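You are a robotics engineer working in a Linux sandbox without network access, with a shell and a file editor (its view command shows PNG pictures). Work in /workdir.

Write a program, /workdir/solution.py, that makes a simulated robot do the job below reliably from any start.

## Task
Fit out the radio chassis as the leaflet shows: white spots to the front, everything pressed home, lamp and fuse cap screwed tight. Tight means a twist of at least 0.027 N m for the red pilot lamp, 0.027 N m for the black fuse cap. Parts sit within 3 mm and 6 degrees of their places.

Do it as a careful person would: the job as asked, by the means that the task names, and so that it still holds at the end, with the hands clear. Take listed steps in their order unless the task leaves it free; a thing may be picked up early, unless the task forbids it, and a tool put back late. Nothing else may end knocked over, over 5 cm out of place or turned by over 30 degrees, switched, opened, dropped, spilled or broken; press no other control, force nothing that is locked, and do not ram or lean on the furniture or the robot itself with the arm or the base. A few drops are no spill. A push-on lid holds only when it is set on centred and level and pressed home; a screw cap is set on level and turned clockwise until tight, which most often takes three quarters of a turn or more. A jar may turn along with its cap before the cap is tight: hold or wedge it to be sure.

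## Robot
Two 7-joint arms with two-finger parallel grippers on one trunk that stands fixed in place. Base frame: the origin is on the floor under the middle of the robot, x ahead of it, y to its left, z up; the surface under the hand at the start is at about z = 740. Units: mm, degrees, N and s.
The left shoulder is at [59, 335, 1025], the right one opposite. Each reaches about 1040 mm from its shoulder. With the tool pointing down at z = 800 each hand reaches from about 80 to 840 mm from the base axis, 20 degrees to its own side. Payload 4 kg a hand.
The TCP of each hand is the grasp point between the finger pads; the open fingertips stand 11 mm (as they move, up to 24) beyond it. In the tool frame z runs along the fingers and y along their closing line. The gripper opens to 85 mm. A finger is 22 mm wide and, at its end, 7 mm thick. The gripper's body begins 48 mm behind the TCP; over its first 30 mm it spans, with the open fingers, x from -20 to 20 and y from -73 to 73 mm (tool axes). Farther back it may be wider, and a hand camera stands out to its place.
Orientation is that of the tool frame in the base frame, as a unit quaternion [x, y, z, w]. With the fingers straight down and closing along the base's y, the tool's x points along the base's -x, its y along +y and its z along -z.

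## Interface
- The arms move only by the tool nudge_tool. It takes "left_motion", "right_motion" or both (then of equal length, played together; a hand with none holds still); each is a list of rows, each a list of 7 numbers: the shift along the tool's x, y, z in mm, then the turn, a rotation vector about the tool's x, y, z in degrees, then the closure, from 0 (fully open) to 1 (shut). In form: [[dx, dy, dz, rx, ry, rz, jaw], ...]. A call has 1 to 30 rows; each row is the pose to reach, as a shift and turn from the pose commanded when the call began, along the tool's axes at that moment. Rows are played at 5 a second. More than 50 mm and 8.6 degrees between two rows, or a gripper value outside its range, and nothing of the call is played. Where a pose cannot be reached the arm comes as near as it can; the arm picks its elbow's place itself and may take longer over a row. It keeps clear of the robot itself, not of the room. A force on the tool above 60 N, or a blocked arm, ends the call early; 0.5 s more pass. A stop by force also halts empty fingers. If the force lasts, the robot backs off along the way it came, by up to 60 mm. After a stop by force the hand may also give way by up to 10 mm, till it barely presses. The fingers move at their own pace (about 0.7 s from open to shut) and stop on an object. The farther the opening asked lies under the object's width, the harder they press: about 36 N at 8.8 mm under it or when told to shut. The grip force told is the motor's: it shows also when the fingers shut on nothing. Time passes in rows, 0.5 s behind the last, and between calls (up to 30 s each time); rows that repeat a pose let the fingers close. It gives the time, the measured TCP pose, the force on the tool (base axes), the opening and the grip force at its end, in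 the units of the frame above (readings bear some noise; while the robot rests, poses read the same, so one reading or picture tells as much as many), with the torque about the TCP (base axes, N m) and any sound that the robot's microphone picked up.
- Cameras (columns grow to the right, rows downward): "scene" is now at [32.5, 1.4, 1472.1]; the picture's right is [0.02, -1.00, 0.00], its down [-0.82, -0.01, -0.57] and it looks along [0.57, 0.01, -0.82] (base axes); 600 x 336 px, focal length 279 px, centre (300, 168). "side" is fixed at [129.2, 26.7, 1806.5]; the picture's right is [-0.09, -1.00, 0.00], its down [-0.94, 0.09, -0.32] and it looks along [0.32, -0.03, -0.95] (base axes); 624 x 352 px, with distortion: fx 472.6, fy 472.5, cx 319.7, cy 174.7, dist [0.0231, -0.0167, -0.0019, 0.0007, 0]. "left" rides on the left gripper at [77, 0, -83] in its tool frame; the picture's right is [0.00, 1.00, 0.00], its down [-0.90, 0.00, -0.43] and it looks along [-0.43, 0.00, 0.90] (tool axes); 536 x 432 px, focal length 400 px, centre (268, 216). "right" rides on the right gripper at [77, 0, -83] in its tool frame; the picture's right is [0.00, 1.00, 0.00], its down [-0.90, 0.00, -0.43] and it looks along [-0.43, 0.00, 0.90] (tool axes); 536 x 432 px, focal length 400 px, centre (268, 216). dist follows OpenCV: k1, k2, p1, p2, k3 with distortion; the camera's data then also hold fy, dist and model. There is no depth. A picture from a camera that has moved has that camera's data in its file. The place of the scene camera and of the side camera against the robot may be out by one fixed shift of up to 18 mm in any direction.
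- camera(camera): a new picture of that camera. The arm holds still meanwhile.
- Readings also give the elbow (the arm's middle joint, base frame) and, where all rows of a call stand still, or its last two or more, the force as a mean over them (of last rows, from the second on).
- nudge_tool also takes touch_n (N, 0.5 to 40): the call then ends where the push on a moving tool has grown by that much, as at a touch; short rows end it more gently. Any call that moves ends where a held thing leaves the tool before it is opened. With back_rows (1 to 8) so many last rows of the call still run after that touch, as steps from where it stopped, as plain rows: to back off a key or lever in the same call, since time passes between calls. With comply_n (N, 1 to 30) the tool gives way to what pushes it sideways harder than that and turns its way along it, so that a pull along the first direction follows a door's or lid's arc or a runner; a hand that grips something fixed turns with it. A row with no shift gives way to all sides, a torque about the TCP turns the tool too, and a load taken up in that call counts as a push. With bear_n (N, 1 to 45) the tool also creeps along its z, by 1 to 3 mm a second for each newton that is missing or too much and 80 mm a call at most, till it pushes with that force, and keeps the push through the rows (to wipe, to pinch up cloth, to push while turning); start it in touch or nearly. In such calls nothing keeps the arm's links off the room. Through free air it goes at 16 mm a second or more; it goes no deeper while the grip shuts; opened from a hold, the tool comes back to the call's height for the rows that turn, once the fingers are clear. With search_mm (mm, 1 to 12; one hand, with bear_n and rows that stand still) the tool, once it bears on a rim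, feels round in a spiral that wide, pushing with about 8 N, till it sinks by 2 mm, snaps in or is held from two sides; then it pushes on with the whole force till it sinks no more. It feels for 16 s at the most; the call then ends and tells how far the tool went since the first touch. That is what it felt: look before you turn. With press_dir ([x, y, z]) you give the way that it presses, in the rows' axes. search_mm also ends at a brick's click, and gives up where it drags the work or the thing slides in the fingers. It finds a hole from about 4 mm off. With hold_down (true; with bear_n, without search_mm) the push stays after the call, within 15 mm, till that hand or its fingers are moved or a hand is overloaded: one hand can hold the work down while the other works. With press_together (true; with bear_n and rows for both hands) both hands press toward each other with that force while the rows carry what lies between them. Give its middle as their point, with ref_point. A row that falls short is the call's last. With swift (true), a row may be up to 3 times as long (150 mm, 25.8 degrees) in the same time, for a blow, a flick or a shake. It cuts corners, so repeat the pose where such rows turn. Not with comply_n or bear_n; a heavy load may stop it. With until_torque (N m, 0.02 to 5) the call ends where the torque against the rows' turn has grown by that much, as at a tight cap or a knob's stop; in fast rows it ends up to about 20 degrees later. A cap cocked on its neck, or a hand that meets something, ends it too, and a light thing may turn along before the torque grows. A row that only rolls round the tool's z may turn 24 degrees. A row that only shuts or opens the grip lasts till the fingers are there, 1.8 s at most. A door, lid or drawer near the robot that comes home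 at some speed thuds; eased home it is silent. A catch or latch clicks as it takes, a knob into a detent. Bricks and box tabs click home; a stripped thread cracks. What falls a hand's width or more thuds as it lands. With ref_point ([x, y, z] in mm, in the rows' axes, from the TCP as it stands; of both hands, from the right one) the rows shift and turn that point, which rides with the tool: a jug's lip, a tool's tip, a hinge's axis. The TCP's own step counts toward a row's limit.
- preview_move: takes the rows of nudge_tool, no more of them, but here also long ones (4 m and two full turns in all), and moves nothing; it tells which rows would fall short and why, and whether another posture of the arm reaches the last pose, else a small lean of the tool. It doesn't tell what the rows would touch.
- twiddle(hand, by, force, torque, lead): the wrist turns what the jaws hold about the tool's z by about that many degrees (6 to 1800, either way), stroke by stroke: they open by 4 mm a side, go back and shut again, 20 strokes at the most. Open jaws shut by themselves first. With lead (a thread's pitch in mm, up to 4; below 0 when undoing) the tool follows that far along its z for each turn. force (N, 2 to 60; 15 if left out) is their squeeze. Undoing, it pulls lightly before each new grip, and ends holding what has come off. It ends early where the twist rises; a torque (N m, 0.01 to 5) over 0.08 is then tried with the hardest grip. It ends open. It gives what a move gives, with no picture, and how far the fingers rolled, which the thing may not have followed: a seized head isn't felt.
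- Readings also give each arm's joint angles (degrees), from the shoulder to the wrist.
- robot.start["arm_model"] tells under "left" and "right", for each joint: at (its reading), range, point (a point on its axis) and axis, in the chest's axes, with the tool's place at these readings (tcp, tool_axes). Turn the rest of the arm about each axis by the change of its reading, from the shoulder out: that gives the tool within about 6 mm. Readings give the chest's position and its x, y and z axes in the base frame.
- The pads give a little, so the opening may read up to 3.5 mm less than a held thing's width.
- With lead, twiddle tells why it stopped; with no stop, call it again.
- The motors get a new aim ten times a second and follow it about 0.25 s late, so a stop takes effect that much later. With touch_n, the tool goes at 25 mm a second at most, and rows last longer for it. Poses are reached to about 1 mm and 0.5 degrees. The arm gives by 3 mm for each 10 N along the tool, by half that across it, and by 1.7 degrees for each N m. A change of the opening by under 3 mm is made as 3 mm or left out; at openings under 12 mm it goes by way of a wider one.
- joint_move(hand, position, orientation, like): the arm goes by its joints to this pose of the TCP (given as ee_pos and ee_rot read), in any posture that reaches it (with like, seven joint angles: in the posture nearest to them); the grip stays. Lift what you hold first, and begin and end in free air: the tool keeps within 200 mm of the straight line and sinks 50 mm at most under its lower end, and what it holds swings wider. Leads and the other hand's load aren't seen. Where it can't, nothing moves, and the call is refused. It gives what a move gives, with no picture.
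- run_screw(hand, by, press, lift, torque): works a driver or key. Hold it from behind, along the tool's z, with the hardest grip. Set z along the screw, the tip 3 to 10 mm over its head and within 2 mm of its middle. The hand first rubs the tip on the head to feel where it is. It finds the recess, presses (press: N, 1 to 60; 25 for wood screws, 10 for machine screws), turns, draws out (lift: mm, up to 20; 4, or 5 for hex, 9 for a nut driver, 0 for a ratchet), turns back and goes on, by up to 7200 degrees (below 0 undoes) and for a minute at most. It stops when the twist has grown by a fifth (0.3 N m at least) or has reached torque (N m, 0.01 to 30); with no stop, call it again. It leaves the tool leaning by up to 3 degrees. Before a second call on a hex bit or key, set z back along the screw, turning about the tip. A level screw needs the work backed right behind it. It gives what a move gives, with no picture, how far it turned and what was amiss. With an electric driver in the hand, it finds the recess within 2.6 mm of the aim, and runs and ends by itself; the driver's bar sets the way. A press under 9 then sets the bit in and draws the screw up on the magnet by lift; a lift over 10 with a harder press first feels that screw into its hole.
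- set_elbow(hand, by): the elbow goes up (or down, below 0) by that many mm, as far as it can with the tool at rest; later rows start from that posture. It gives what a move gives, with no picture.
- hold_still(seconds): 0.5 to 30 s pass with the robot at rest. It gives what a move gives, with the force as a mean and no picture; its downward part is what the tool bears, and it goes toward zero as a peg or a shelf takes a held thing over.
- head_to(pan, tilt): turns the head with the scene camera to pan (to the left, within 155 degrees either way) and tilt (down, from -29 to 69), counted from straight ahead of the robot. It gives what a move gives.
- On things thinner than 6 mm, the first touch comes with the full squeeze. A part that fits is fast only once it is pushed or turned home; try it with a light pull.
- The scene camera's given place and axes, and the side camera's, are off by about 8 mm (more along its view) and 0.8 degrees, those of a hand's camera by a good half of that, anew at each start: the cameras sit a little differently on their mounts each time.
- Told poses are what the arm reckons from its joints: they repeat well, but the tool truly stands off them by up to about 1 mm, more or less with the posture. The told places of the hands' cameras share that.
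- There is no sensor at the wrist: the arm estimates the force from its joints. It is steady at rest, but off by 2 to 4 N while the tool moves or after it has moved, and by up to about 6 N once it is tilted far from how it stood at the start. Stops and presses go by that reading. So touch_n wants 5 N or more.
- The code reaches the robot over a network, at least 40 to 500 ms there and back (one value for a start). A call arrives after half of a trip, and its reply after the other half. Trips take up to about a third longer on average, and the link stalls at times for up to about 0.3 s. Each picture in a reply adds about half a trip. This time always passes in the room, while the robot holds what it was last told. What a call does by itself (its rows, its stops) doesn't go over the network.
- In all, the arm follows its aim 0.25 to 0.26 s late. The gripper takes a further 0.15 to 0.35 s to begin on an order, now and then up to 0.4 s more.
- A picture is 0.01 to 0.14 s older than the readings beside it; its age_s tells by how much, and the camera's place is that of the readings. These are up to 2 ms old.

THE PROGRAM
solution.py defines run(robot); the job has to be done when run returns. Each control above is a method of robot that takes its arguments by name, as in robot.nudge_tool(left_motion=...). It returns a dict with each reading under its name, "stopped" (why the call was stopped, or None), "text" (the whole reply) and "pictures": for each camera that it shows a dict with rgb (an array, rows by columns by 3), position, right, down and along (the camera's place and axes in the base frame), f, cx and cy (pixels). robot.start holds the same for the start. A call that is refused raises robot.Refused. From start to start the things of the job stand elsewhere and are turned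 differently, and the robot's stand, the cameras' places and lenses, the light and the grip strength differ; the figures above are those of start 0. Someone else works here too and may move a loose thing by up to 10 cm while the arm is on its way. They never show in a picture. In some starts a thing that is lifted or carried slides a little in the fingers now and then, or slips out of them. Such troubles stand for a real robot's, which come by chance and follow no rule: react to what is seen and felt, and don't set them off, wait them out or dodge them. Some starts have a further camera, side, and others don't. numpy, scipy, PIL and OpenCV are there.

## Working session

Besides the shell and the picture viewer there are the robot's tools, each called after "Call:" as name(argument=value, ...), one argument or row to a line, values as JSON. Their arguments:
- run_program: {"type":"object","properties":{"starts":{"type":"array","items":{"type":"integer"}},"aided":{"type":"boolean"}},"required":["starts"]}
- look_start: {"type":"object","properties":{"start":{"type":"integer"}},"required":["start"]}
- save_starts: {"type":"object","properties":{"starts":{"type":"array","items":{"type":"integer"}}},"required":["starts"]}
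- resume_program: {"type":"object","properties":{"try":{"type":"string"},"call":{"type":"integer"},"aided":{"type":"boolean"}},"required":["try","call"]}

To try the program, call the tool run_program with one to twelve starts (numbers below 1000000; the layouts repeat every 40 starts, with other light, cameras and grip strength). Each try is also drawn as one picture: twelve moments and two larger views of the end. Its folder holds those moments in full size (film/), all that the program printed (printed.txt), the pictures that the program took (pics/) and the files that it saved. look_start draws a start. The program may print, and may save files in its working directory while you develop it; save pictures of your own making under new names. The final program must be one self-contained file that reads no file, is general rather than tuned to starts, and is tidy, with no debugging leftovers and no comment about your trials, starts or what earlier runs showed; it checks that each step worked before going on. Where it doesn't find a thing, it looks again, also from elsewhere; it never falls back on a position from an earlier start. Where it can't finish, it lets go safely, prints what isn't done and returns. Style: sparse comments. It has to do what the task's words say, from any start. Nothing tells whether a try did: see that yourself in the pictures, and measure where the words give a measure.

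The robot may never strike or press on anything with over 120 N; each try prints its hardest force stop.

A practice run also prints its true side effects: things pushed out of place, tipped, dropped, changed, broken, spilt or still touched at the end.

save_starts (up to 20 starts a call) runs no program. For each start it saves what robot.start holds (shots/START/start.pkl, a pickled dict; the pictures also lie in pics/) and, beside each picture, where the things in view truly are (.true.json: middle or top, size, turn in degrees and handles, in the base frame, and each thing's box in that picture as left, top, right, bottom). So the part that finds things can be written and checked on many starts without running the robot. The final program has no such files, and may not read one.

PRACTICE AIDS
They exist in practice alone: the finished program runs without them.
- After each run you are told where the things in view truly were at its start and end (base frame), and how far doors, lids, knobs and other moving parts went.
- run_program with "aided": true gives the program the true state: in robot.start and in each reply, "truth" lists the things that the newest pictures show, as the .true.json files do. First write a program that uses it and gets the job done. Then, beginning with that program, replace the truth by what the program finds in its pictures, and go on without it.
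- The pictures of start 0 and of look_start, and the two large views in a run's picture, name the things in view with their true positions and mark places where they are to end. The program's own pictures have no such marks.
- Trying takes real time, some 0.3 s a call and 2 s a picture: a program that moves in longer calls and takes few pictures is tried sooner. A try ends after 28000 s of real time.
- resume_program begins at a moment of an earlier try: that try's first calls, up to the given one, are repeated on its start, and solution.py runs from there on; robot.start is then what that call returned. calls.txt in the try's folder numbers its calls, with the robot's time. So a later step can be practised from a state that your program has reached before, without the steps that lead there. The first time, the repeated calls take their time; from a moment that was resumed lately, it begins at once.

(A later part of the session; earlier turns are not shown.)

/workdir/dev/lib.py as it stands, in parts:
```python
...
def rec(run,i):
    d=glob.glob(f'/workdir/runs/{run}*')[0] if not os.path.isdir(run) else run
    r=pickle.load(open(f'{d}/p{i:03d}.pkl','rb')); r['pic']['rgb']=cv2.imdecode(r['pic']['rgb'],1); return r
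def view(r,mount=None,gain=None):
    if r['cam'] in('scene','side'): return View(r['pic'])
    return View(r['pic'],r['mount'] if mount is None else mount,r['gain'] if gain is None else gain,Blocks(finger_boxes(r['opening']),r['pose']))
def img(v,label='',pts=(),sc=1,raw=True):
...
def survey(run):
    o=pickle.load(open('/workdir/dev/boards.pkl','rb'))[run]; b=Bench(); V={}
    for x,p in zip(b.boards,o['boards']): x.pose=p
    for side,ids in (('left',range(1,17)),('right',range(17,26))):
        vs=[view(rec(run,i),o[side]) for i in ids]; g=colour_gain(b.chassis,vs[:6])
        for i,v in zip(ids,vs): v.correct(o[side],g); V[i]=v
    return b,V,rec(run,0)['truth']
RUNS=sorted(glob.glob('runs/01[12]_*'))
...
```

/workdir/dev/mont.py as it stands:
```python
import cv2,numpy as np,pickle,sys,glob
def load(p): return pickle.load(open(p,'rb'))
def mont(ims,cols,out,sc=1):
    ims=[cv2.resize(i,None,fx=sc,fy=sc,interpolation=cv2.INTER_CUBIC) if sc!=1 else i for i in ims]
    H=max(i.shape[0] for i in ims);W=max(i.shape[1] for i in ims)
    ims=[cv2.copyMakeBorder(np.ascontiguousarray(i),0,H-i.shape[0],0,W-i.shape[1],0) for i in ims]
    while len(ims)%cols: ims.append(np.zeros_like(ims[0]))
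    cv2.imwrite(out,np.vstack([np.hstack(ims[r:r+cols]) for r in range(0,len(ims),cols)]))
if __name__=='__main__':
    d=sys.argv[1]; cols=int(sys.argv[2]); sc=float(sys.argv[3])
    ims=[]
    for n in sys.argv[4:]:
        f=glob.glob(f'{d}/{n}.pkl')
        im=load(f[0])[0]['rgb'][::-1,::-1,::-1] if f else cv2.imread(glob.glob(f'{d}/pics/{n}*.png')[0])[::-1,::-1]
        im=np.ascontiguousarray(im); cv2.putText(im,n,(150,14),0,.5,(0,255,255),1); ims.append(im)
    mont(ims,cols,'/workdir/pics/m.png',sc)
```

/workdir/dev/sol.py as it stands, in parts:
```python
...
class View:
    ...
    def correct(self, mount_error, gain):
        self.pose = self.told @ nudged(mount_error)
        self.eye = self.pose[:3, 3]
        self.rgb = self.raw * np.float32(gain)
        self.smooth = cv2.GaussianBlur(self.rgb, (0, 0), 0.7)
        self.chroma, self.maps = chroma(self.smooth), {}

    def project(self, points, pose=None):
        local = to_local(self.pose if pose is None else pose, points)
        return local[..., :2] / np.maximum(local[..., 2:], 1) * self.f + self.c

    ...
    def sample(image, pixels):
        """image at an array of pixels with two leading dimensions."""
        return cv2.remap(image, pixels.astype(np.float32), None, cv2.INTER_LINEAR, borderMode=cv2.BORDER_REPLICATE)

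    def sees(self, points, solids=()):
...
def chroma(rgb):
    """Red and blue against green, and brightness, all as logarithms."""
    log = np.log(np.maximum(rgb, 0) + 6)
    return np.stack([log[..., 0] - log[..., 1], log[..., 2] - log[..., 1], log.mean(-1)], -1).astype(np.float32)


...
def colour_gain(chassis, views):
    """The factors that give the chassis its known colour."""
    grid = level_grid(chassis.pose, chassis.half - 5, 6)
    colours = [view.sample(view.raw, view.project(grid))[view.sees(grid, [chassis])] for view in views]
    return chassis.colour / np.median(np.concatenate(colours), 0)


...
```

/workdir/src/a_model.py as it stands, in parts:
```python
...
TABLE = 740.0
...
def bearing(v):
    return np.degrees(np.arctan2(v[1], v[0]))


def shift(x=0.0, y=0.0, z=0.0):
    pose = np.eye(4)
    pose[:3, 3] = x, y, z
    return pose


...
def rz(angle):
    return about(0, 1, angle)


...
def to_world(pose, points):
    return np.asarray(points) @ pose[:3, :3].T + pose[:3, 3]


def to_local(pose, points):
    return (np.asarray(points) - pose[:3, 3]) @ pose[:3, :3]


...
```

```bash
cd /workdir && cat src/d_find.py src/e_bench.py src/g_scout.py
```

```text
# ---------------------------------------------------------------- recognising parts

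class Matcher:
    """Rates poses of one shape by how well its colours fit the views.

    masks are 0 on the pixels that belong to other things; solids may stand before the shape.
    """

    def __init__(self, shape, views, masks, solids):
        self.shape, self.views, self.masks, self.solids = shape, views, masks, solids
        self.points = np.float32(np.r_[shape.centres[:, ::2].reshape(-1, 3), shape.pins])
        self.normals = np.float32(np.r_[shape.normals[:, ::2].reshape(-1, 3), 0 * shape.pins])
        self.areas = np.float32(np.r_[2 * shape.areas[:, ::2].ravel(), [0.8 * shape.stem] * len(shape.pins)])
        self.is_pin = ~self.normals.any(1)
        materials = [*shape.materials[:, ::2].ravel(), *["pins"] * len(shape.pins)]
        self.materials, self.layer = np.unique(materials, return_inverse=True)
        self.beyond = np.float32(4 + 4 * (np.arange(len(self.points)) % 3))
        self.layers = {}

    def rate(self, poses, manner):
        """The share of the shape that is seen as it should be, less what goes on beyond its outline."""
        fit, seen = np.zeros(len(poses)), np.zeros(len(poses))
        centres = poses[:, :3, 3] + self.shape.middle * poses[:, :3, 2]
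        for view, mask in zip(self.views, self.masks):
            chosen = view.sees(centres + 5 * UP, self.solids)
            if not chosen.any():
                continue
            if view not in self.layers:
                self.layers[view] = np.array([view.evidence(m) * mask for m in self.materials])
            local = np.float32(inverse(view.pose) @ poses[chosen]).transpose(0, 2, 1)
            points, normals = self.points @ local[:, :3, :3] + local[:, None, 3, :3], self.normals @ local[:, :3, :3]
            facing = -np.einsum("hnk,hnk->hn", normals, points) / np.linalg.norm(local[:, None, 3, :3], axis=-1)
            rim = (abs(facing) < 0.2) & ~self.is_pin
            points += normals * (rim * self.beyond)[..., None]
            column, row = (np.clip(points[..., k] / points[..., 2] * view.f + view.c[k] + 0.5, 0, view.size[k] - 1)
                           .astype(int) for k in (0, 1))
            value = self.layers[view][self.layer, row, column]
            shown = np.where(self.is_pin, manner != "sunk", facing * (facing >= 0.2))
            fit[chosen] += (shown * value - 0.8 * rim * np.maximum(value - 0.3, 0)) @ self.areas
            seen[chosen] += (shown * (0.3 + 0.7 * mask[row, column])) @ self.areas
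        return fit / (seen + 0.06 * self.areas.sum())

    def improve(self, pose, manner):
        """Climbs to the best pose nearby."""
        spread = {"sunk": (1.5, 1.5, 0, 0, 0, 5), "level": (5, 5, 0, 0, 0, 12), "leaning": (4, 4, 4, 11, 11, 9)}[manner]
        chance = np.random.default_rng(0)
        middle = shift(*to_world(pose, self.shape.middle * UP))
        x, spread = np.zeros(6), np.array(spread, float)
        for _ in range(7):
            tries = x + spread * np.r_[np.zeros((1, 6)), chance.normal(size=(9 * np.count_nonzero(spread), 6))]
            moves = np.tile(np.eye(4), (len(tries), 1, 1))
            moves[:, :3, 3], moves[:, :3, :3] = tries[:, :3], Rotation.from_rotvec(tries[:, 3:], True).as_matrix()
            poses = middle @ moves @ inverse(middle) @ pose
            rating = self.rate(poses, manner)
            order = np.argsort(-rating)
            x, spread = tries[order[:4]].mean(0), spread * 0.68
        return poses[order[0]], rating[order[0]]


def refine_part(shape, pose, views, solids, spread, frame=np.eye(4), reaches=(6, 4, 3, 2, 1.5)):
    """Fits a part's edges; spread gives its freedom along and about the axes of the frame."""
    pivot = frame.copy()
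    pivot[:3, 3] = to_world(pose, shape.middle * UP)
    rest = inverse(pivot) @ pose

    def moved(x):
        return pivot @ nudged(x) @ rest

    def outline(view, x):
        edges = shape.edges(to_local(moved(x), view.eye))
        seen = view.sees(to_world(moved(x), edges[0]), solids)
        return [column[seen] for column in edges]

    x, support, count = fit_edges(views, outline, lambda view, x, points: view.project(to_world(moved(x), points)),
                                  spread, reaches)
    fitted = moved(x)
    if not shape.depth:
        fitted = fitted @ rz(bearing(pose[:3, 0] @ fitted[:3, :3]))
    return fitted, support if count > 15 else 0.0


SPOT_TURNS = np.arange(0, 360, 1.5)


def spot_evidence(part, pose, view, solids):
    """For each turn of the part about its axis: how much a white spot stands out, and how well it could."""
    sites = [(np.array([0, -part.shape.radius_at(22.5), 22.5]), 5 * UP, np.array([0, -1, 0]))]
    if "copper" in part.shape.materials:
        sites.append((np.array([0, -8.5, part.shape.height]), np.array([0, 3.5, 0]), UP))
    poses = np.array([pose @ rz(turn) for turn in SPOT_TURNS])
    across = np.array([2.5, 0, 0])
    steps = (-0.55, 0, 0.55)
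    patches = [[(a, b) for b in steps] for a in (*steps, -1.9, 1.9)] + [[(a, b) for a in steps] for b in (-1.5, 1.5)]
    whiteness = np.log(view.smooth.min(-1) + 12)
    contrasts, weights = [], []
    for centre, along, normal in sites:
        local = centre + np.reshape(patches, (-1, 2)) @ [across, along]
        points = local @ poses[:, :3, :3].transpose(0, 2, 1) + poses[:, None, :3, 3]
        pixels = view.project(points)
        values = view.sample(whiteness, pixels).reshape(len(poses), -1, 3).mean(-1)
        facing = (unit(view.eye - points[:, 4]) * (poses[:, :3, :3] @ normal)).sum(-1)
        width = 5 * facing * view.f / np.linalg.norm(view.eye - points[:, 4], axis=-1)
        rays = to_local(pose, points[:, 4, None] + unit(view.eye - points[:, 4, None]) * np.arange(12, 70, 8)[:, None])
        free = view.sees(points[:, [1, 7]], solids).all(-1) & (part.shape.distance(rays).min(1) > 1)
        contrasts.append(values[:, :3].mean(1) - (values[:, 3:5].max(1) + values[:, 5:].mean(1)) / 2)
        weights.append(free * np.clip((width - 1.5) / 2.5, 0, 1))
    weight = np.sum(weights, 0)
    return np.sum(np.multiply(contrasts, weights), 0) / (weight + 1e-6), weight


# ---------------------------------------------------------------- the bench

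class Bench:
    """What is known of the things on the table."""

    def __init__(self):
        self.chassis, self.rack, self.tray, self.leaflet = self.boards = make_boards()
        self.steps = leaflet_steps()
        self.parts = [part for step in self.steps for part in step]
        self.table = np.zeros((0, 1, 2), np.float32)

    def solids(self, but=()):
        return [thing for thing in (*self.boards, *self.parts) if thing.pose is not None and thing not in but]

    def room(self, points, margins=0.0, but=()):
        """The least distance from the points to the table and the things on it, if under 25."""
        margins = np.broadcast_to(margins, len(points))
        least = min((points[:, 2] - TABLE - margins).min(), 25)
        for solid in self.solids(but):
            low, high = solid.bounds()
            near = ((points > low - 30) & (points < high + 30)).all(1)
            if near.any():
                least = min(least, (solid.distance(points[near]) - margins[near]).min())
        return least

    def hand_room(self, pose, opening, but=()):
        points, margins = hand_points(round(opening))
        return self.room(to_world(pose, points), margins, but)

    def ground(self, point):
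        return max([TABLE] + [board.top for board in self.boards if board.covers(point)])

    def holes(self):
        return to_world(self.rack.pose, [(x, y, 0) for x, y, _ in RACK_HOLES])

    def seat(self, part, height):
        return self.chassis.pose @ shift(*part.socket, height)

    def add_table(self, view):
        """Widens the table's known outline by the baize that the view shows."""
        baize = cv2.findNonZero(cv2.erode(np.uint8(view.likeness("baize") > 0.85), np.ones((7, 7))))
        if baize is not None:
            points = np.float32(view.on_level(baize[::7], TABLE)[..., :2])
            points = points[np.linalg.norm(points[:, 0] - view.eye[:2], axis=-1) < 600]
            self.table = cv2.convexHull(np.r_[self.table, points]) if len(points) else self.table

    def on_table(self, point, margin=0.0):
        return cv2.pointPolygonTest(self.table, (float(point[0]), float(point[1])), True) > margin

    def matcher(self, part, views):
        bodies = [to_world(board.pose, corners) for board in (self.chassis, self.leaflet) for corners in board.corners[1:]]
        bodies += [to_world(other.pose, other.shape.hull) for other in self.parts
                   if other is not part and other.pose is not None]
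        masks = [np.pad(np.ones(view.size[::-1] - 2, np.uint8), 1) for view in views]
        for view, mask in zip(views, masks):
            for body in (*bodies, *to_world(view.fingers.pose, view.fingers.corners)):
                view.paint(mask, body, 0)
        return Matcher(part.shape, views, masks, [self.chassis])

    def resting_poses(self, part, view, pixel):
        """Ways in which the part could rest on the ray through a pixel, as (poses, manner)."""
        for (manner, poses, anchors), level in itertools.product(part.shape.rests, {b.top for b in self.boards}):
            for anchor in anchors:
                place = view.on_level(pixel, level + anchor) - anchor * UP
                possible = self.on_table(place, -5)
                if manner == "leaning":
                    possible &= any(board.covers(place, 30) and board.top > level for board in self.boards)
                elif manner == "sunk" and part.kind == "plug":
                    hole = min(self.holes(), key=lambda hole: np.linalg.norm(hole - place))
                    place, possible = hole, np.linalg.norm(hole - place) < 25
                elif manner == "sunk":
                    possible = self.tray.covers(place)
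                if possible and self.ground(place) == level:
                    yield shift(*place) @ poses, manner

    def guesses(self, part, matcher, near, reach):
        """The likeliest resting poses at the patches of the part's colour, as (pose, manner)."""
        rated = {}
        for view, mask in zip(matcher.views, matcher.masks):
            patches = cv2.medianBlur(np.uint8(view.evidence(part.colour) * mask > 0.4), 3)
            _, _, sizes, pixels = cv2.connectedComponentsWithStats(patches)
            within = np.linalg.norm((view.on_level(pixels, TABLE + 35) - near)[:, :2], axis=1) < reach
            for i in [i for i in np.argsort(-sizes[:, 4]) if i and within[i] and sizes[i, 4] > 35][:10]:
                for poses, manner in self.resting_poses(part, view, pixels[i]):
                    place = (*(poses[0, :3, 3] // 6), len(poses), manner)
                    if place not in rated:
                        rating = matcher.rate(poses, manner)
                        rated[place] = rating.max(), poses[rating.argmax()], manner
        best = []
        for _, pose, manner in sorted(rated.values(), key=lambda guess: -guess[0]):
            if len(best) < 7 and all(np.linalg.norm(pose - other) > 9 for other, _ in best):
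                best.append((pose, manner))
        return best

    def can_lean(self, part, pose):
        body = to_world(pose, part.shape.hull)
        upper = body[body[:, 2] > self.ground(to_world(pose, part.shape.middle * UP)) + 9]
        return len(upper) == 0 or self.room(upper, but=[part]) < 6 or self.chassis.covers(body).any()

    def recognise(self, part, views, near, reach):
        """The best pose of the part within reach of a point, and its merit from 0 to 1."""
        shape, matcher = part.shape, self.matcher(part, views)
        tries = [(*matcher.improve(pose, manner), manner) for pose, manner in self.guesses(part, matcher, near, reach)]
        tries.sort(key=lambda result: -result[1])
        finalists = [(pose, manner) for pose, rating, manner in tries[:5] if rating > 0.6 * tries[0][1]]
        finalists += [(pose @ shift(z=2 * shape.middle) @ ry(180), manner) for pose, manner in finalists[:2] if manner != "sunk"]
        finalists += [(matcher.improve(pose, "leaning")[0], "leaning") for pose, manner in finalists[:2]
                      if manner == "level" and self.can_lean(part, pose)]
        best = None, 0.0
        for pose, manner in finalists:
            spread = (2, 2, 2, 4, 4, 4) if manner == "leaning" else (2, 2, 0.3, 0.6, 0.6, 4)
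            pose, support = refine_part(shape, pose, views, self.solids([part]), spread)
            merit = np.sqrt(max(matcher.rate(pose[None], manner)[0], 0) * support)
            merit += {"sunk": 0.04, "level": 0.05 * pose[2, 2] * (part.kind == "push"), "leaning": -0.04}[manner]
            if merit > best[1] and (manner != "leaning" or self.can_lean(part, pose)):
                best = pose, merit
        return best


# ---------------------------------------------------------------- getting about and looking

class Scout:
    """Moves the hands through free air and keeps the bench up to date from their cameras."""

    def __init__(self, robot):
        self.robot, self.bench = robot, Bench()
        self.left, self.right = self.arms = Arm(robot, "left"), Arm(robot, "right")
        self.active = None

    def travel(self, arm, goal):
        if arm.posture(goal) is None:
            raise Trouble("a pose is out of reach")

        def room(pose):
            least = self.bench.hand_room(pose, arm.opening, [arm.load])
            if arm.load:
                body = arm.load.shape.hull
                least = min(least, self.bench.room(to_world(pose @ inverse(arm.grasp), body), but=[arm.load]))
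            return least

        wanted = min(room(arm.aim) - 1, room(goal) - 1, 22)
        for extra in (0, 25, 50, 80, 120, 170):
            poses = arm.route(goal, max(arm.aim[2, 3], goal[2, 3]) + extra)
            if all(room(pose) >= wanted for pose in poses):
                break
        stopped = arm.play(poses)
        if not arm.is_at(goal):
            stopped = arm.swing(goal)
        if not arm.is_at(goal):
            raise Trouble(f"the {arm.side} arm fell short: {stopped}")

    def park(self, arm):
        poses = [tool_pose((380, 620 * arm.sign, 1010), (0, 0, tilt_and_spin(arm.aim)[2] + turn))
                 for turn in (0, 60, -60, 120, -120)]
        self.travel(arm, min((p for p in poses if arm.posture(p) is not None), key=arm.effort))

    def use(self, arm):
        if arm is not self.active:
            self.park(self.right if arm is self.left else self.left)
            self.active = arm

    def viewpoint(self, arm, point, azimuth, seen_at):
        """A tool pose that has the point at seen_at in its frame and the camera toward the azimuth."""
        axis = unit(np.cross(UP, arm.shoulder - point))
        for tilt, back in itertools.product((0, 8, 16, 24, 32, 42, -12, -24), (0, 40)):
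            pose = tool_pose(point, (*axis[:2] * tilt, azimuth)) @ shift(*np.negative(seen_at) - back * UP)
            if arm.slack(pose) > 10 and arm.posture(pose) is not None and self.bench.hand_room(pose, 85) > 20:
                return pose
        return None

    def picture(self, arm):
        picture = self.robot.camera(camera=arm.side)["pictures"][arm.side]
        return View(picture, arm.mount_error, arm.gain, Blocks(finger_boxes(arm.opening), arm.pose))

    def look_round(self, arm, point, seen_at, count):
        """Views from all sides, taken in one sweep of the wrist."""
        self.use(arm)
        arm.set_opening(85)
        sweeps = []
        for first in np.arange(0, 360 / count, 15):
            poses = [self.viewpoint(arm, point, first + i * 360 / count, seen_at) for i in range(count)]
            sweep = sorted(((arm.posture(pose)[6], pose) for pose in poses if pose is not None), key=lambda s: s[0])
            sweeps += [sweep, sweep[::-1]] if sweep else []
        views = []
        for _, pose in min(sweeps, key=lambda s: abs(s[0][0] - arm.joints[6]) - 360 * len(s), default=[]):
            self.travel(arm, pose)
            views.append(self.picture(arm))
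        return views
```

```bash
cd /workdir && cat dev/build.sh dev/log.py dev/collect.py dev/lib.py dev/t_cal.py dev/t_find.py
```

```text
#!/bin/bash
cd /workdir; cat src/*.py > dev/sol.py; cp dev/sol.py solution.py
for h in "$@"; do cat dev/$h.py >> solution.py; done
python3 -m py_compile solution.py


# ---- dev hook: logging
import pickle as _pk, time as _tm
_LOG = {"pics": 0, "t0": _tm.time(), "n": 0, "arms": {}}
np.set_printoptions(suppress=True, linewidth=250)
def _note(*text):
    with open("log.txt", "a") as f: print(*text, file=f)
class _Spy:
    def __init__(self, robot):
        self._r = robot; self.start = robot.start; self.Refused = robot.Refused
    def __getattr__(self, tool):
        def go(**kw):
            _LOG["n"] += 1
            try:
                r = getattr(self._r, tool)(**kw)
            except self._r.Refused as e:
                _note(f"#{_LOG['n']} REFUSED {tool} {e}"); raise
            if tool == "camera":
                cam = kw["camera"]; arm = _LOG["arms"].get(cam); b = _LOG.get("bench")
                pic = dict(r["pictures"][cam]); pic["rgb"] = cv2.imencode(".png", np.asarray(pic["rgb"]))[1]
                rec = dict(pic=pic, cam=cam, truth=r.get("truth"), call=_LOG["n"], state={t.name: t.pose for t in b.solids()} if b else {},
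                           fitted=[p.name for p in b.parts if p.fitted] if b else [])
                if arm: rec.update(pose=arm.pose, opening=arm.opening, mount=arm.mount_error, gain=arm.gain, load=arm.load and arm.load.name, grasp=arm.grasp)
                _pk.dump(rec, open(f"p{_LOG['pics']:03d}.pkl", "wb"))
                _note(f"#{_LOG['n']} PIC{_LOG['pics']} {cam}"); _LOG["pics"] += 1
                if r.get("truth"): _LOG["truth"] = r["truth"]
                return r
            side = kw.get("hand") or ("left" if "left_motion" in kw else "right")
            if side + "_ee_pos" not in r:
                _note(f"#{_LOG['n']} {tool} {r.get('text')}"); return r
            opts = {k: v for k, v in kw.items() if not k.endswith("_motion") and k not in ("like", "position", "orientation", "hand", "press_dir", "ref_point")}
            pose = shift(*r[side + "_ee_pos"]); pose[:3, :3] = Rotation.from_quat(r[side + "_ee_rot"]).as_matrix()
            f = lambda v, d=0: ",".join(f"{x:.{d}f}" for x in v)
            _LOG["clock"] = r["clock"]
            _note(f"#{_LOG['n']} t={r['clock']:.0f} {side[0]} {tool[:5]}{len(kw.get(side + '_motion', []))} {opts or ''} p={f(pose[:3,3],1)} a={f(tilt_and_spin(pose))} w={r[side+'_grip_width']:.1f} F={f(r[side+'_force'])} q={f(r[side+'_joint angles'])} {r.get('heard') or ''} {str(r['stopped'] or '')[:150]}")
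            return r
        return go
_ainit, _binit = Arm.__init__, Bench.__init__
def _a(self, robot, side):
    _ainit(self, robot, side); _LOG["arms"][side] = self
def _b(self):
    _binit(self); _LOG["bench"] = self
Arm.__init__, Bench.__init__ = _a, _b
_run = run
def run(robot):
    try:
        _run(_Spy(robot))
    finally:
        print("real", round(_tm.time() - _LOG["t0"]), "cpu", round(_tm.process_time()), "pics", _LOG["pics"])


def run(robot):
    s = Scout(robot); b = s.bench
    scene = View(robot.start["pictures"]["scene"])
    b.chassis.pose, sc = match_board(b.chassis, scene, (560, 0), 350, range(0, 360, 5), 6)
    c = b.chassis.pose[:3, 3]
    b.rack.pose, _ = match_board(b.tray, scene, c + [0, 330, 0], 230, range(0, 90, 5), 6)
    b.tray.pose, _ = match_board(b.tray, scene, c - [0, 330, 0], 230, range(0, 90, 5), 6)
    s.park(s.left); s.park(s.right)
    robot.camera(camera="scene")
    for arm, board in ((s.left, b.rack), (s.right, b.tray)):
        s.look_round(arm, c, (0, 0, 150), 4)
        s.look_round(arm, c, (-50, 0, 250), 2)
        s.look_round(arm, board.pose[:3, 3], (0, 0, 290), 6 if arm is s.left else 3)
        if arm is s.left:
            s.look_round(arm, board.pose[:3, 3], (-110, 0, 200), 4)
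import sys,pickle,glob,time,json,os
sys.path.insert(0,'/workdir/dev')
from sol import *
from mont import mont
np.set_printoptions(suppress=True,linewidth=220,precision=2)
def rec(run,i):
    d=glob.glob(f'/workdir/runs/{run}*')[0] if not os.path.isdir(run) else run
    r=pickle.load(open(f'{d}/p{i:03d}.pkl','rb')); r['pic']['rgb']=cv2.imdecode(r['pic']['rgb'],1); return r
def view(r,mount=None,gain=None):
    if r['cam'] in('scene','side'): return View(r['pic'])
    return View(r['pic'],r['mount'] if mount is None else mount,r['gain'] if gain is None else gain,Blocks(finger_boxes(r['opening']),r['pose']))
def img(v,label='',pts=(),sc=1,raw=True):
    im=np.clip((v.raw if raw else v.rgb)[...,::-1],0,255).astype(np.uint8)
    im=cv2.resize(im,None,fx=sc,fy=sc,interpolation=cv2.INTER_CUBIC)
    for P,c in pts:
        for u in (v.project(P)+.5)*sc-.5:
            x,y=np.round(u).astype(int)
            if 0<=x<im.shape[1] and 0<=y<im.shape[0]: im[y,x]=c
    im=np.ascontiguousarray(im[::-1,::-1]) if v.fingers else im
    cv2.putText(im,str(label),(150,14),0,.5,(0,255,255),1); return im
if __name__=='__main__':
    mont([img(view(rec(sys.argv[1],int(i))),i) for i in sys.argv[4:]],int(sys.argv[2]),'/workdir/pics/m.png',float(sys.argv[3]))
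NM={'black fuse cap':'fuse cap','red pilot lamp':'pilot lamp','tuning knob':'tuning knob','small radio knob':'volume knob','black crystal holder':'crystal','orange capacitor':'capacitor','green plug-in coil':'green coil','yellow plug-in coil':'yellow coil','blue plug-in coil':'blue coil','screening can':'can over the green coil','red radio valve':'red valve','gold radio valve':'gold valve','grey radio valve':'grey valve'}
def survey(run):
    o=pickle.load(open('/workdir/dev/boards.pkl','rb'))[run]; b=Bench(); V={}
    for x,p in zip(b.boards,o['boards']): x.pose=p
    for side,ids in (('left',range(1,17)),('right',range(17,26))):
        vs=[view(rec(run,i),o[side]) for i in ids]; g=colour_gain(b.chassis,vs[:6])
        for i,v in zip(ids,vs): v.correct(o[side],g); V[i]=v
    return b,V,rec(run,0)['truth']
RUNS=sorted(glob.glob('runs/01[12]_*'))
def crop(v,p,half=45,out=240,label='',pts=()):
    p=np.array(p,float); u=v.project(p); k=out/2/(half*v.f/np.linalg.norm(p-v.eye))
    M=np.array([[-k,0,out/2+k*u[0]],[0,-k,out/2+k*u[1]]])
    im=np.clip(cv2.warpAffine(v.rgb[...,::-1]*1.25,M,(out,out),flags=cv2.INTER_CUBIC),0,255).astype(np.uint8)
    for P,c in pts:
        for q in v.project(P)@M[:,:2].T+M[:,2]:
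            x,y=np.round(q).astype(int)
            if 0<=x<out and 0<=y<out: im[y,x]=c
    cv2.putText(im,str(label),(2,12),0,.4,(0,255,255),1); return im
def best_views(V,p,n,sol=()):
    p=np.array([p],float); c=[i for i,v in V.items() if v.sees(p+[[15,0,0],[-15,0,0],[0,15,0],[0,-15,0]]).all() and v.sees(p+[0,0,12],sol).all()]
    return sorted(c,key=lambda i:np.linalg.norm(V[i].eye-p))[:n]
from lib import *
out={}
for run in sorted(glob.glob('runs/01[12]_*')):
    b=Bench(); ch=b.chassis; r0=rec(run,0); T={t['name']:t for t in r0['truth']}; sv=[view(r0)]
    t=time.time()
    p0,_=match_board(ch,sv,(560,0),350,range(0,360,5),6); c=p0[:3,3]; ch.pose=p0
    b.rack.pose,s1=match_board(b.tray,sv,c+[0,330,0],230,range(0,180,6),6)
    b.tray.pose,s2=match_board(b.tray,sv,c-[0,330,0],230,range(0,180,6),6)
    l0,s3=match_board(b.leaflet,sv,c+[220,0,0],200,range(-130,-49,4),6,b.solids())
    print(run[-2:],'scene',np.array([_,s1,s2,s3]),round(time.time()-t,1)); o=out[run]={}
    allv=[]
    for side,ids,sw,board in (('left',range(1,7),range(7,13),b.rack),('right',range(17,23),range(23,26),b.tray)):
        vs=[view(rec(run,i)) for i in ids]; t=time.time(); DBG.clear()
        ch.pose,sc=match_board(ch,vs,p0[:3,3],60,bearing(p0[:3,0])+np.arange(-8,8.1,2),3)
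        m,p,res=calibrate_camera(ch,vs); ch.pose=p; o[side]=m
        for v in vs: v.correct(m,np.ones(3))
        ws=[view(rec(run,i),m) for i in sw]; y=bearing(board.pose[:3,0])
        q,s=match_board(board,ws,board.pose[:3,3],80,[y+k+d for k in range(0,360 if board.discs else 180,90) for d in range(-10,11,2)],3,[ch])
        board.pose,sup,n=refine_board(board,q,ws,[ch])
        allv+=vs+ws
        l,sl=match_board(b.leaflet,allv,l0[:3,3]+p[:3,3]-c,40,bearing(l0[:3,0])+np.arange(-6,6.1,1),3,[ch,b.rack,b.tray])
        print('   ',round(sc,2),DBG,round(res,2),board.name,round(s,2),round(sup,2),(board.pose-q)[:2,3],round(bearing(q[:3,0])),'leaf',round(sl,2),to_local(l,l0[:3,3]+p[:3,3]-c)[:2].round(),round(bearing(l[:3,0])),round(bearing(l0[:3,0])),round(time.time()-t,1))
    b.leaflet.pose=l; o['boards']=[x.pose for x in b.boards]
pickle.dump(out,open('dev/boards.pkl','wb'))
from lib import *
ORDER=['can over the green coil','can over the yellow coil','can over the blue coil','tuning knob','volume knob','tone knob','pilot lamp','fuse cap','red valve','blue coil','green coil','yellow coil','gold valve','capacitor','grey valve','clear valve','crystal']
out={}
for run in [r for r in RUNS if len(sys.argv)<2 or r[-2:] in sys.argv[1:]]:
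    b,V,T=survey(run); P={p.name:p for p in b.parts}; t=time.time(); line=run[-2:]; ims=[]
    for i in [*range(1,13),*range(17,26)]: b.add_table(V[i])
    for k,n in enumerate(ORDER):
        p=P[n]; vs=[V[i] for i in (range(23,26) if k<8 else range(7,13))]
        pose,r=b.recognise(p,vs,(b.tray if k<8 else b.rack).pose[:3,3],380)
        if pose is None: line+=f' {n[:6]}:NONE'; continue
        p2=pose
        p.pose=p2; c=to_world(p2,UP*p.shape.height/2)
        tt=[(np.linalg.norm(c-x['centre']),abs(lean(p2)-x['tilt'])) for x in T if x['name'] in NM and P[NM[x['name']]].shape is p.shape]
        e=min(tt) if tt else (0,0)
        line+=f" {n[:3]}{r*100:.0f}"+(f"[{e[0]:.0f},{e[1]:.0f}]" if e[0]>2.5 or e[1]>6 else '')
        if k>=8:
            i=best_views({i:V[i] for i in range(7,17)},p.centre,1)[0]; ims.append(crop(V[i],p.centre,65,200,run[-2:]+n,[(to_world(p2,np.r_[p.shape.edges(to_local(p2,V[i].eye))[0],p.shape.pins[:8]]),(255,255,0))]))
    print(line,round(time.time()-t,1)); out[run]=ims,{p.name:p.pose for p in b.parts}
pickle.dump(out,open('/tmp/found.pkl','wb'))
```

```bash
cd /workdir && python3 dev/lib.py 012_start42 3 0.9 0 1 7 9 13 23 && head -c 2500 all_truth.txt
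```

```text
-- 0 ['left', 'right', 'scene', 'side']
   black crystal holder [519.0, 166.0, 768.0] [24.0, 20.0, 41.0] -1.0 0 [748.0, 789.0] 
   black fuse cap [479.0, -396.0, 762.0] [19.0, 19.0, 26.0] -92.0 0 [749.0, 775.0] 
   blue plug-in coil [349.0, 273.0, 754.0] [28.0, 28.0, 64.0] 3.0 90 [737.0, 770.0] 
   gold radio valve [551.0, 421.0, 756.0] [33.0, 33.0, 95.0] 101.0 89 [731.0, 780.0] 
   green plug-in coil [461.0, 257.0, 778.0] [28.0, 28.0, 64.0] -1.0 0 [746.0, 810.0] 
   orange capacitor [581.0, 254.0, 782.0] [30.0, 30.0, 73.0] -1.0 0 [746.0, 819.0] 
   radio chassis [526.0, -46.0, 793.0] [320.0, 200.0, 106.0] -91.0 0 [740.0, 846.0] 
   red pilot lamp [482.0, -316.0, 764.0] [16.0, 16.0, 31.0] -92.0 0 [749.0, 780.0] 
   red radio valve [523.0, 346.0, 793.0] [33.0, 33.0, 95.0] -1.0 0 [746.0, 841.0] 
   screening can [568.0, -440.0, 791.0] [47.0, 47.0, 64.0] -92.0 0 [759.0, 823.0] 
   screening can [571.0, -360.0, 791.0] [47.0, 47.0, 64.0] -92.0 0 [759.0, 823.0] 
   screening can [574.0, -280.0, 791.0] [47.0, 47.0, 64.0] -92.0 0 [759.0, 823.0] 
   small radio knob [398.0, -433.0, 768.0] [26.0, 26.0, 18.0] -92.0 0 [759.0, 777.0] 
   small radio knob [404.0, -273.0, 768.0] [26.0, 26.0, 18.0] -92.0 0 [759.0, 777.0] 
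   tuning knob [401.0, -353.0, 768.0] [38.0, 38.0, 18.0] -92.0 0 [759.0, 777.0] 
   yellow plug-in coil [635.0, 237.0, 754.0] [28.0, 28.0, 64.0] -170.0 90 [737.0, 770.0] 
-- 1 ['left', 'right', 'scene', 'side']
   black crystal holder [476.0, 520.0, 750.0] [24.0, 20.0, 41.0] 41.0 90 [740.0, 760.0] 
   black fuse cap [392.0, -354.0, 762.0] [19.0, 19.0, 26.0] -98.0 0 [749.0, 775.0] 
   blue plug-in coil [310.0, 472.0, 754.0] [28.0, 28.0, 64.0] -93.0 90 [734.0, 773.0] 
   gold radio valve [588.0, 426.0, 793.0] [33.0, 33.0, 95.0] -106.0 0 [746.0, 841.0] 
   green plug-in coil [485.0, 394.0, 778.0] [28.0, 28.0, 64.0] -106.0 0 [746.0, 810.0] 
   orange capacitor [451.0, 279.0, 782.0] [30.0, 30.0, 73.0] -106.0 0 [746.0, 819.0] 
   radio chassis [470.0, 7.0, 793.0] [320.0, 200.0, 106.0] -95.0 0 [740.0, 846.0] 
   red pilot lamp [404.0, -275.0, 764.0] [16.0, 16.0, 31.0] -98.0 0 [749.0, 780.0] 
   red radio valve [342.0, 197.0, 756.0] [33.0, 33.0, 95.0] 92.0 88 [734.0, 779.0] 
   screening can [475.0, -407.0, 791.0] [47.0, 47.0, 64.0] -98.0 0 [759.0, 823.0] 
   screening can [487.0, -328.0, 791.0] [47.0, 47.0, 64.0] -98.0 0 [759.0, 823.0] 
   screening can [499.0, -248.0, 791.0] [47.0, 47.0, 64.0] -98.0 0 [759.0, 823.0] 
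   small radio knob [307.0, -382.0, 768.0] 
```

View /workdir/pics/m.png

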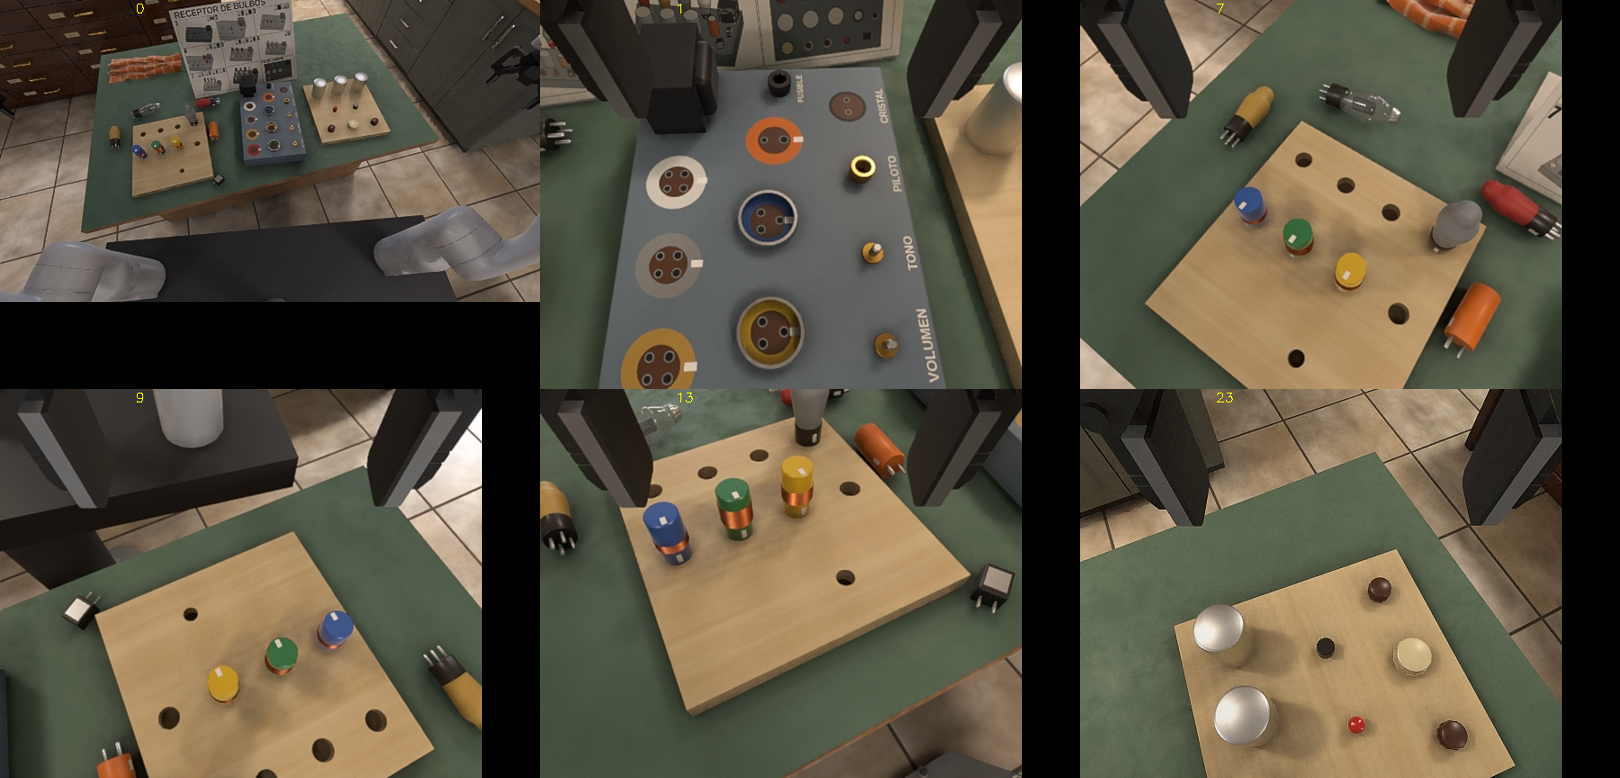

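```bash
cd /workdir && cat > dev/t_leaf.py <<'EOF'
from lib import *
def paper(v):
    return np.float32(1/(1+(np.linalg.norm(v.chroma[...,:2]-[0.03,-0.09],axis=-1)/0.11)**4)*np.clip(v.chroma[...,2]-3.8,0,1))
def find(views,c,H,D,solids,W=213):
    best=(-9,None)
    L=np.hypot(H,D); s=np.linspace(0.05,0.95,12)
    def rim(m):
        uv=np.r_[np.c_[0*s+W+m,s*L],np.c_[0*s-W-m,s*L],np.c_[(2*s-1)*W,0*s+L+m],np.c_[(2*s-1)*W,0*s-m]]
        return np.c_[uv[:,0],uv[:,1]*D/L,uv[:,1]*H/L]
    pose=shift(c[0]+180,c[1],TABLE)@rz(-90); maps=[paper(v) for v in views]
    for step,turn,n,m in ((14,5,(12,12,6),12),(4,1.3,(5,5,4),5),(1.5,.5,(3,3,3),3)):
        poses=np.array([pose@shift(x*step,y*step)@rz(t*turn) for x,y,t in itertools.product(*[range(-k,k+1) for k in n])])
        sc=0;cnt=0
        for v,mp in zip(views,maps):
            a,b=[rim(k)@poses[:,:3,:3].transpose(0,2,1)+poses[:,None,:3,3] for k in(-m,m)]
            seen=v.sees(a,solids)&v.sees(b,solids)
            sc=sc+((v.sample(mp,v.project(a))-v.sample(mp,v.project(b)))*seen).sum(1); cnt=cnt+seen.sum(1)
        i=sc.argmax(); pose=poses[i]
    return pose,sc[i]/cnt[i],to_world(pose,rim(0))
ims=[]
for run in RUNS[:12]:
    b,V,T=survey(run); sv=view(rec(run,0)); c=b.chassis.pose[:3,3]
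    t=time.time(); sv.correct(np.zeros(6),colour_gain(b.chassis,[sv]))
    p,s,P=find([sv],c,275,125,[b.chassis])
    print(run[-2:],round(s,2),to_local(p,c),bearing(p[:3,0]),bearing(b.chassis.pose[:3,0]),time.time()-t)
    ims.append(img(sv,run[-2:],[(P+d,(0,0,255)) for d in ([0,0,0],[2,0,0],[0,2,0],[2,2,0])])[:250,100:500])
mont(ims,4,'pics/m.png',1)
EOF
./dev/build.sh; python3 dev/t_leaf.py
```

```text
53 0.44 [  51.12 -208.34   54.  ] -105.8 -4.202242116311717 0.2701401710510254
62 0.49 [  54.29 -177.94   54.  ] -87.6 8.126522801379837 0.2345139980316162
42 0.49 [  42.32 -228.79   54.  ] -81.0 1.7896112507985347 0.22687101364135742
44 0.39 [ -57.25 -187.5    54.  ] -86.3 -78.14350117243272 0.25440430641174316
49 0.36 [  22.59 -181.69   54.  ] -99.0 -96.94266034951335 0.2317037582397461
56 0.46 [  39.4  -209.55   54.  ] -76.80000000000001 -169.73684371602224 0.23633837699890137
58 0.4 [ -97.67 -161.22   54.  ] -107.10000000000001 -96.83352261004653 0.22640013694763184
63 0.45 [ -61.91 -206.17   54.  ] -104.39999999999999 67.52607155668353 0.23900198936462402
66 0.39 [ -55.72 -193.79   54.  ] -84.5 107.46939248539739 0.24169588088989258
67 0.45 [  26.21 -180.37   54.  ] -101.6 -89.5609725937138 0.24259424209594727
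70 0.46 [  28.65 -198.37   54.  ] -100.4 -85.47629130128175 0.23579764366149902
73 0.4 [-107.42 -175.27   54.  ] -76.6 -88.74115176013758 0.23522615432739258
```

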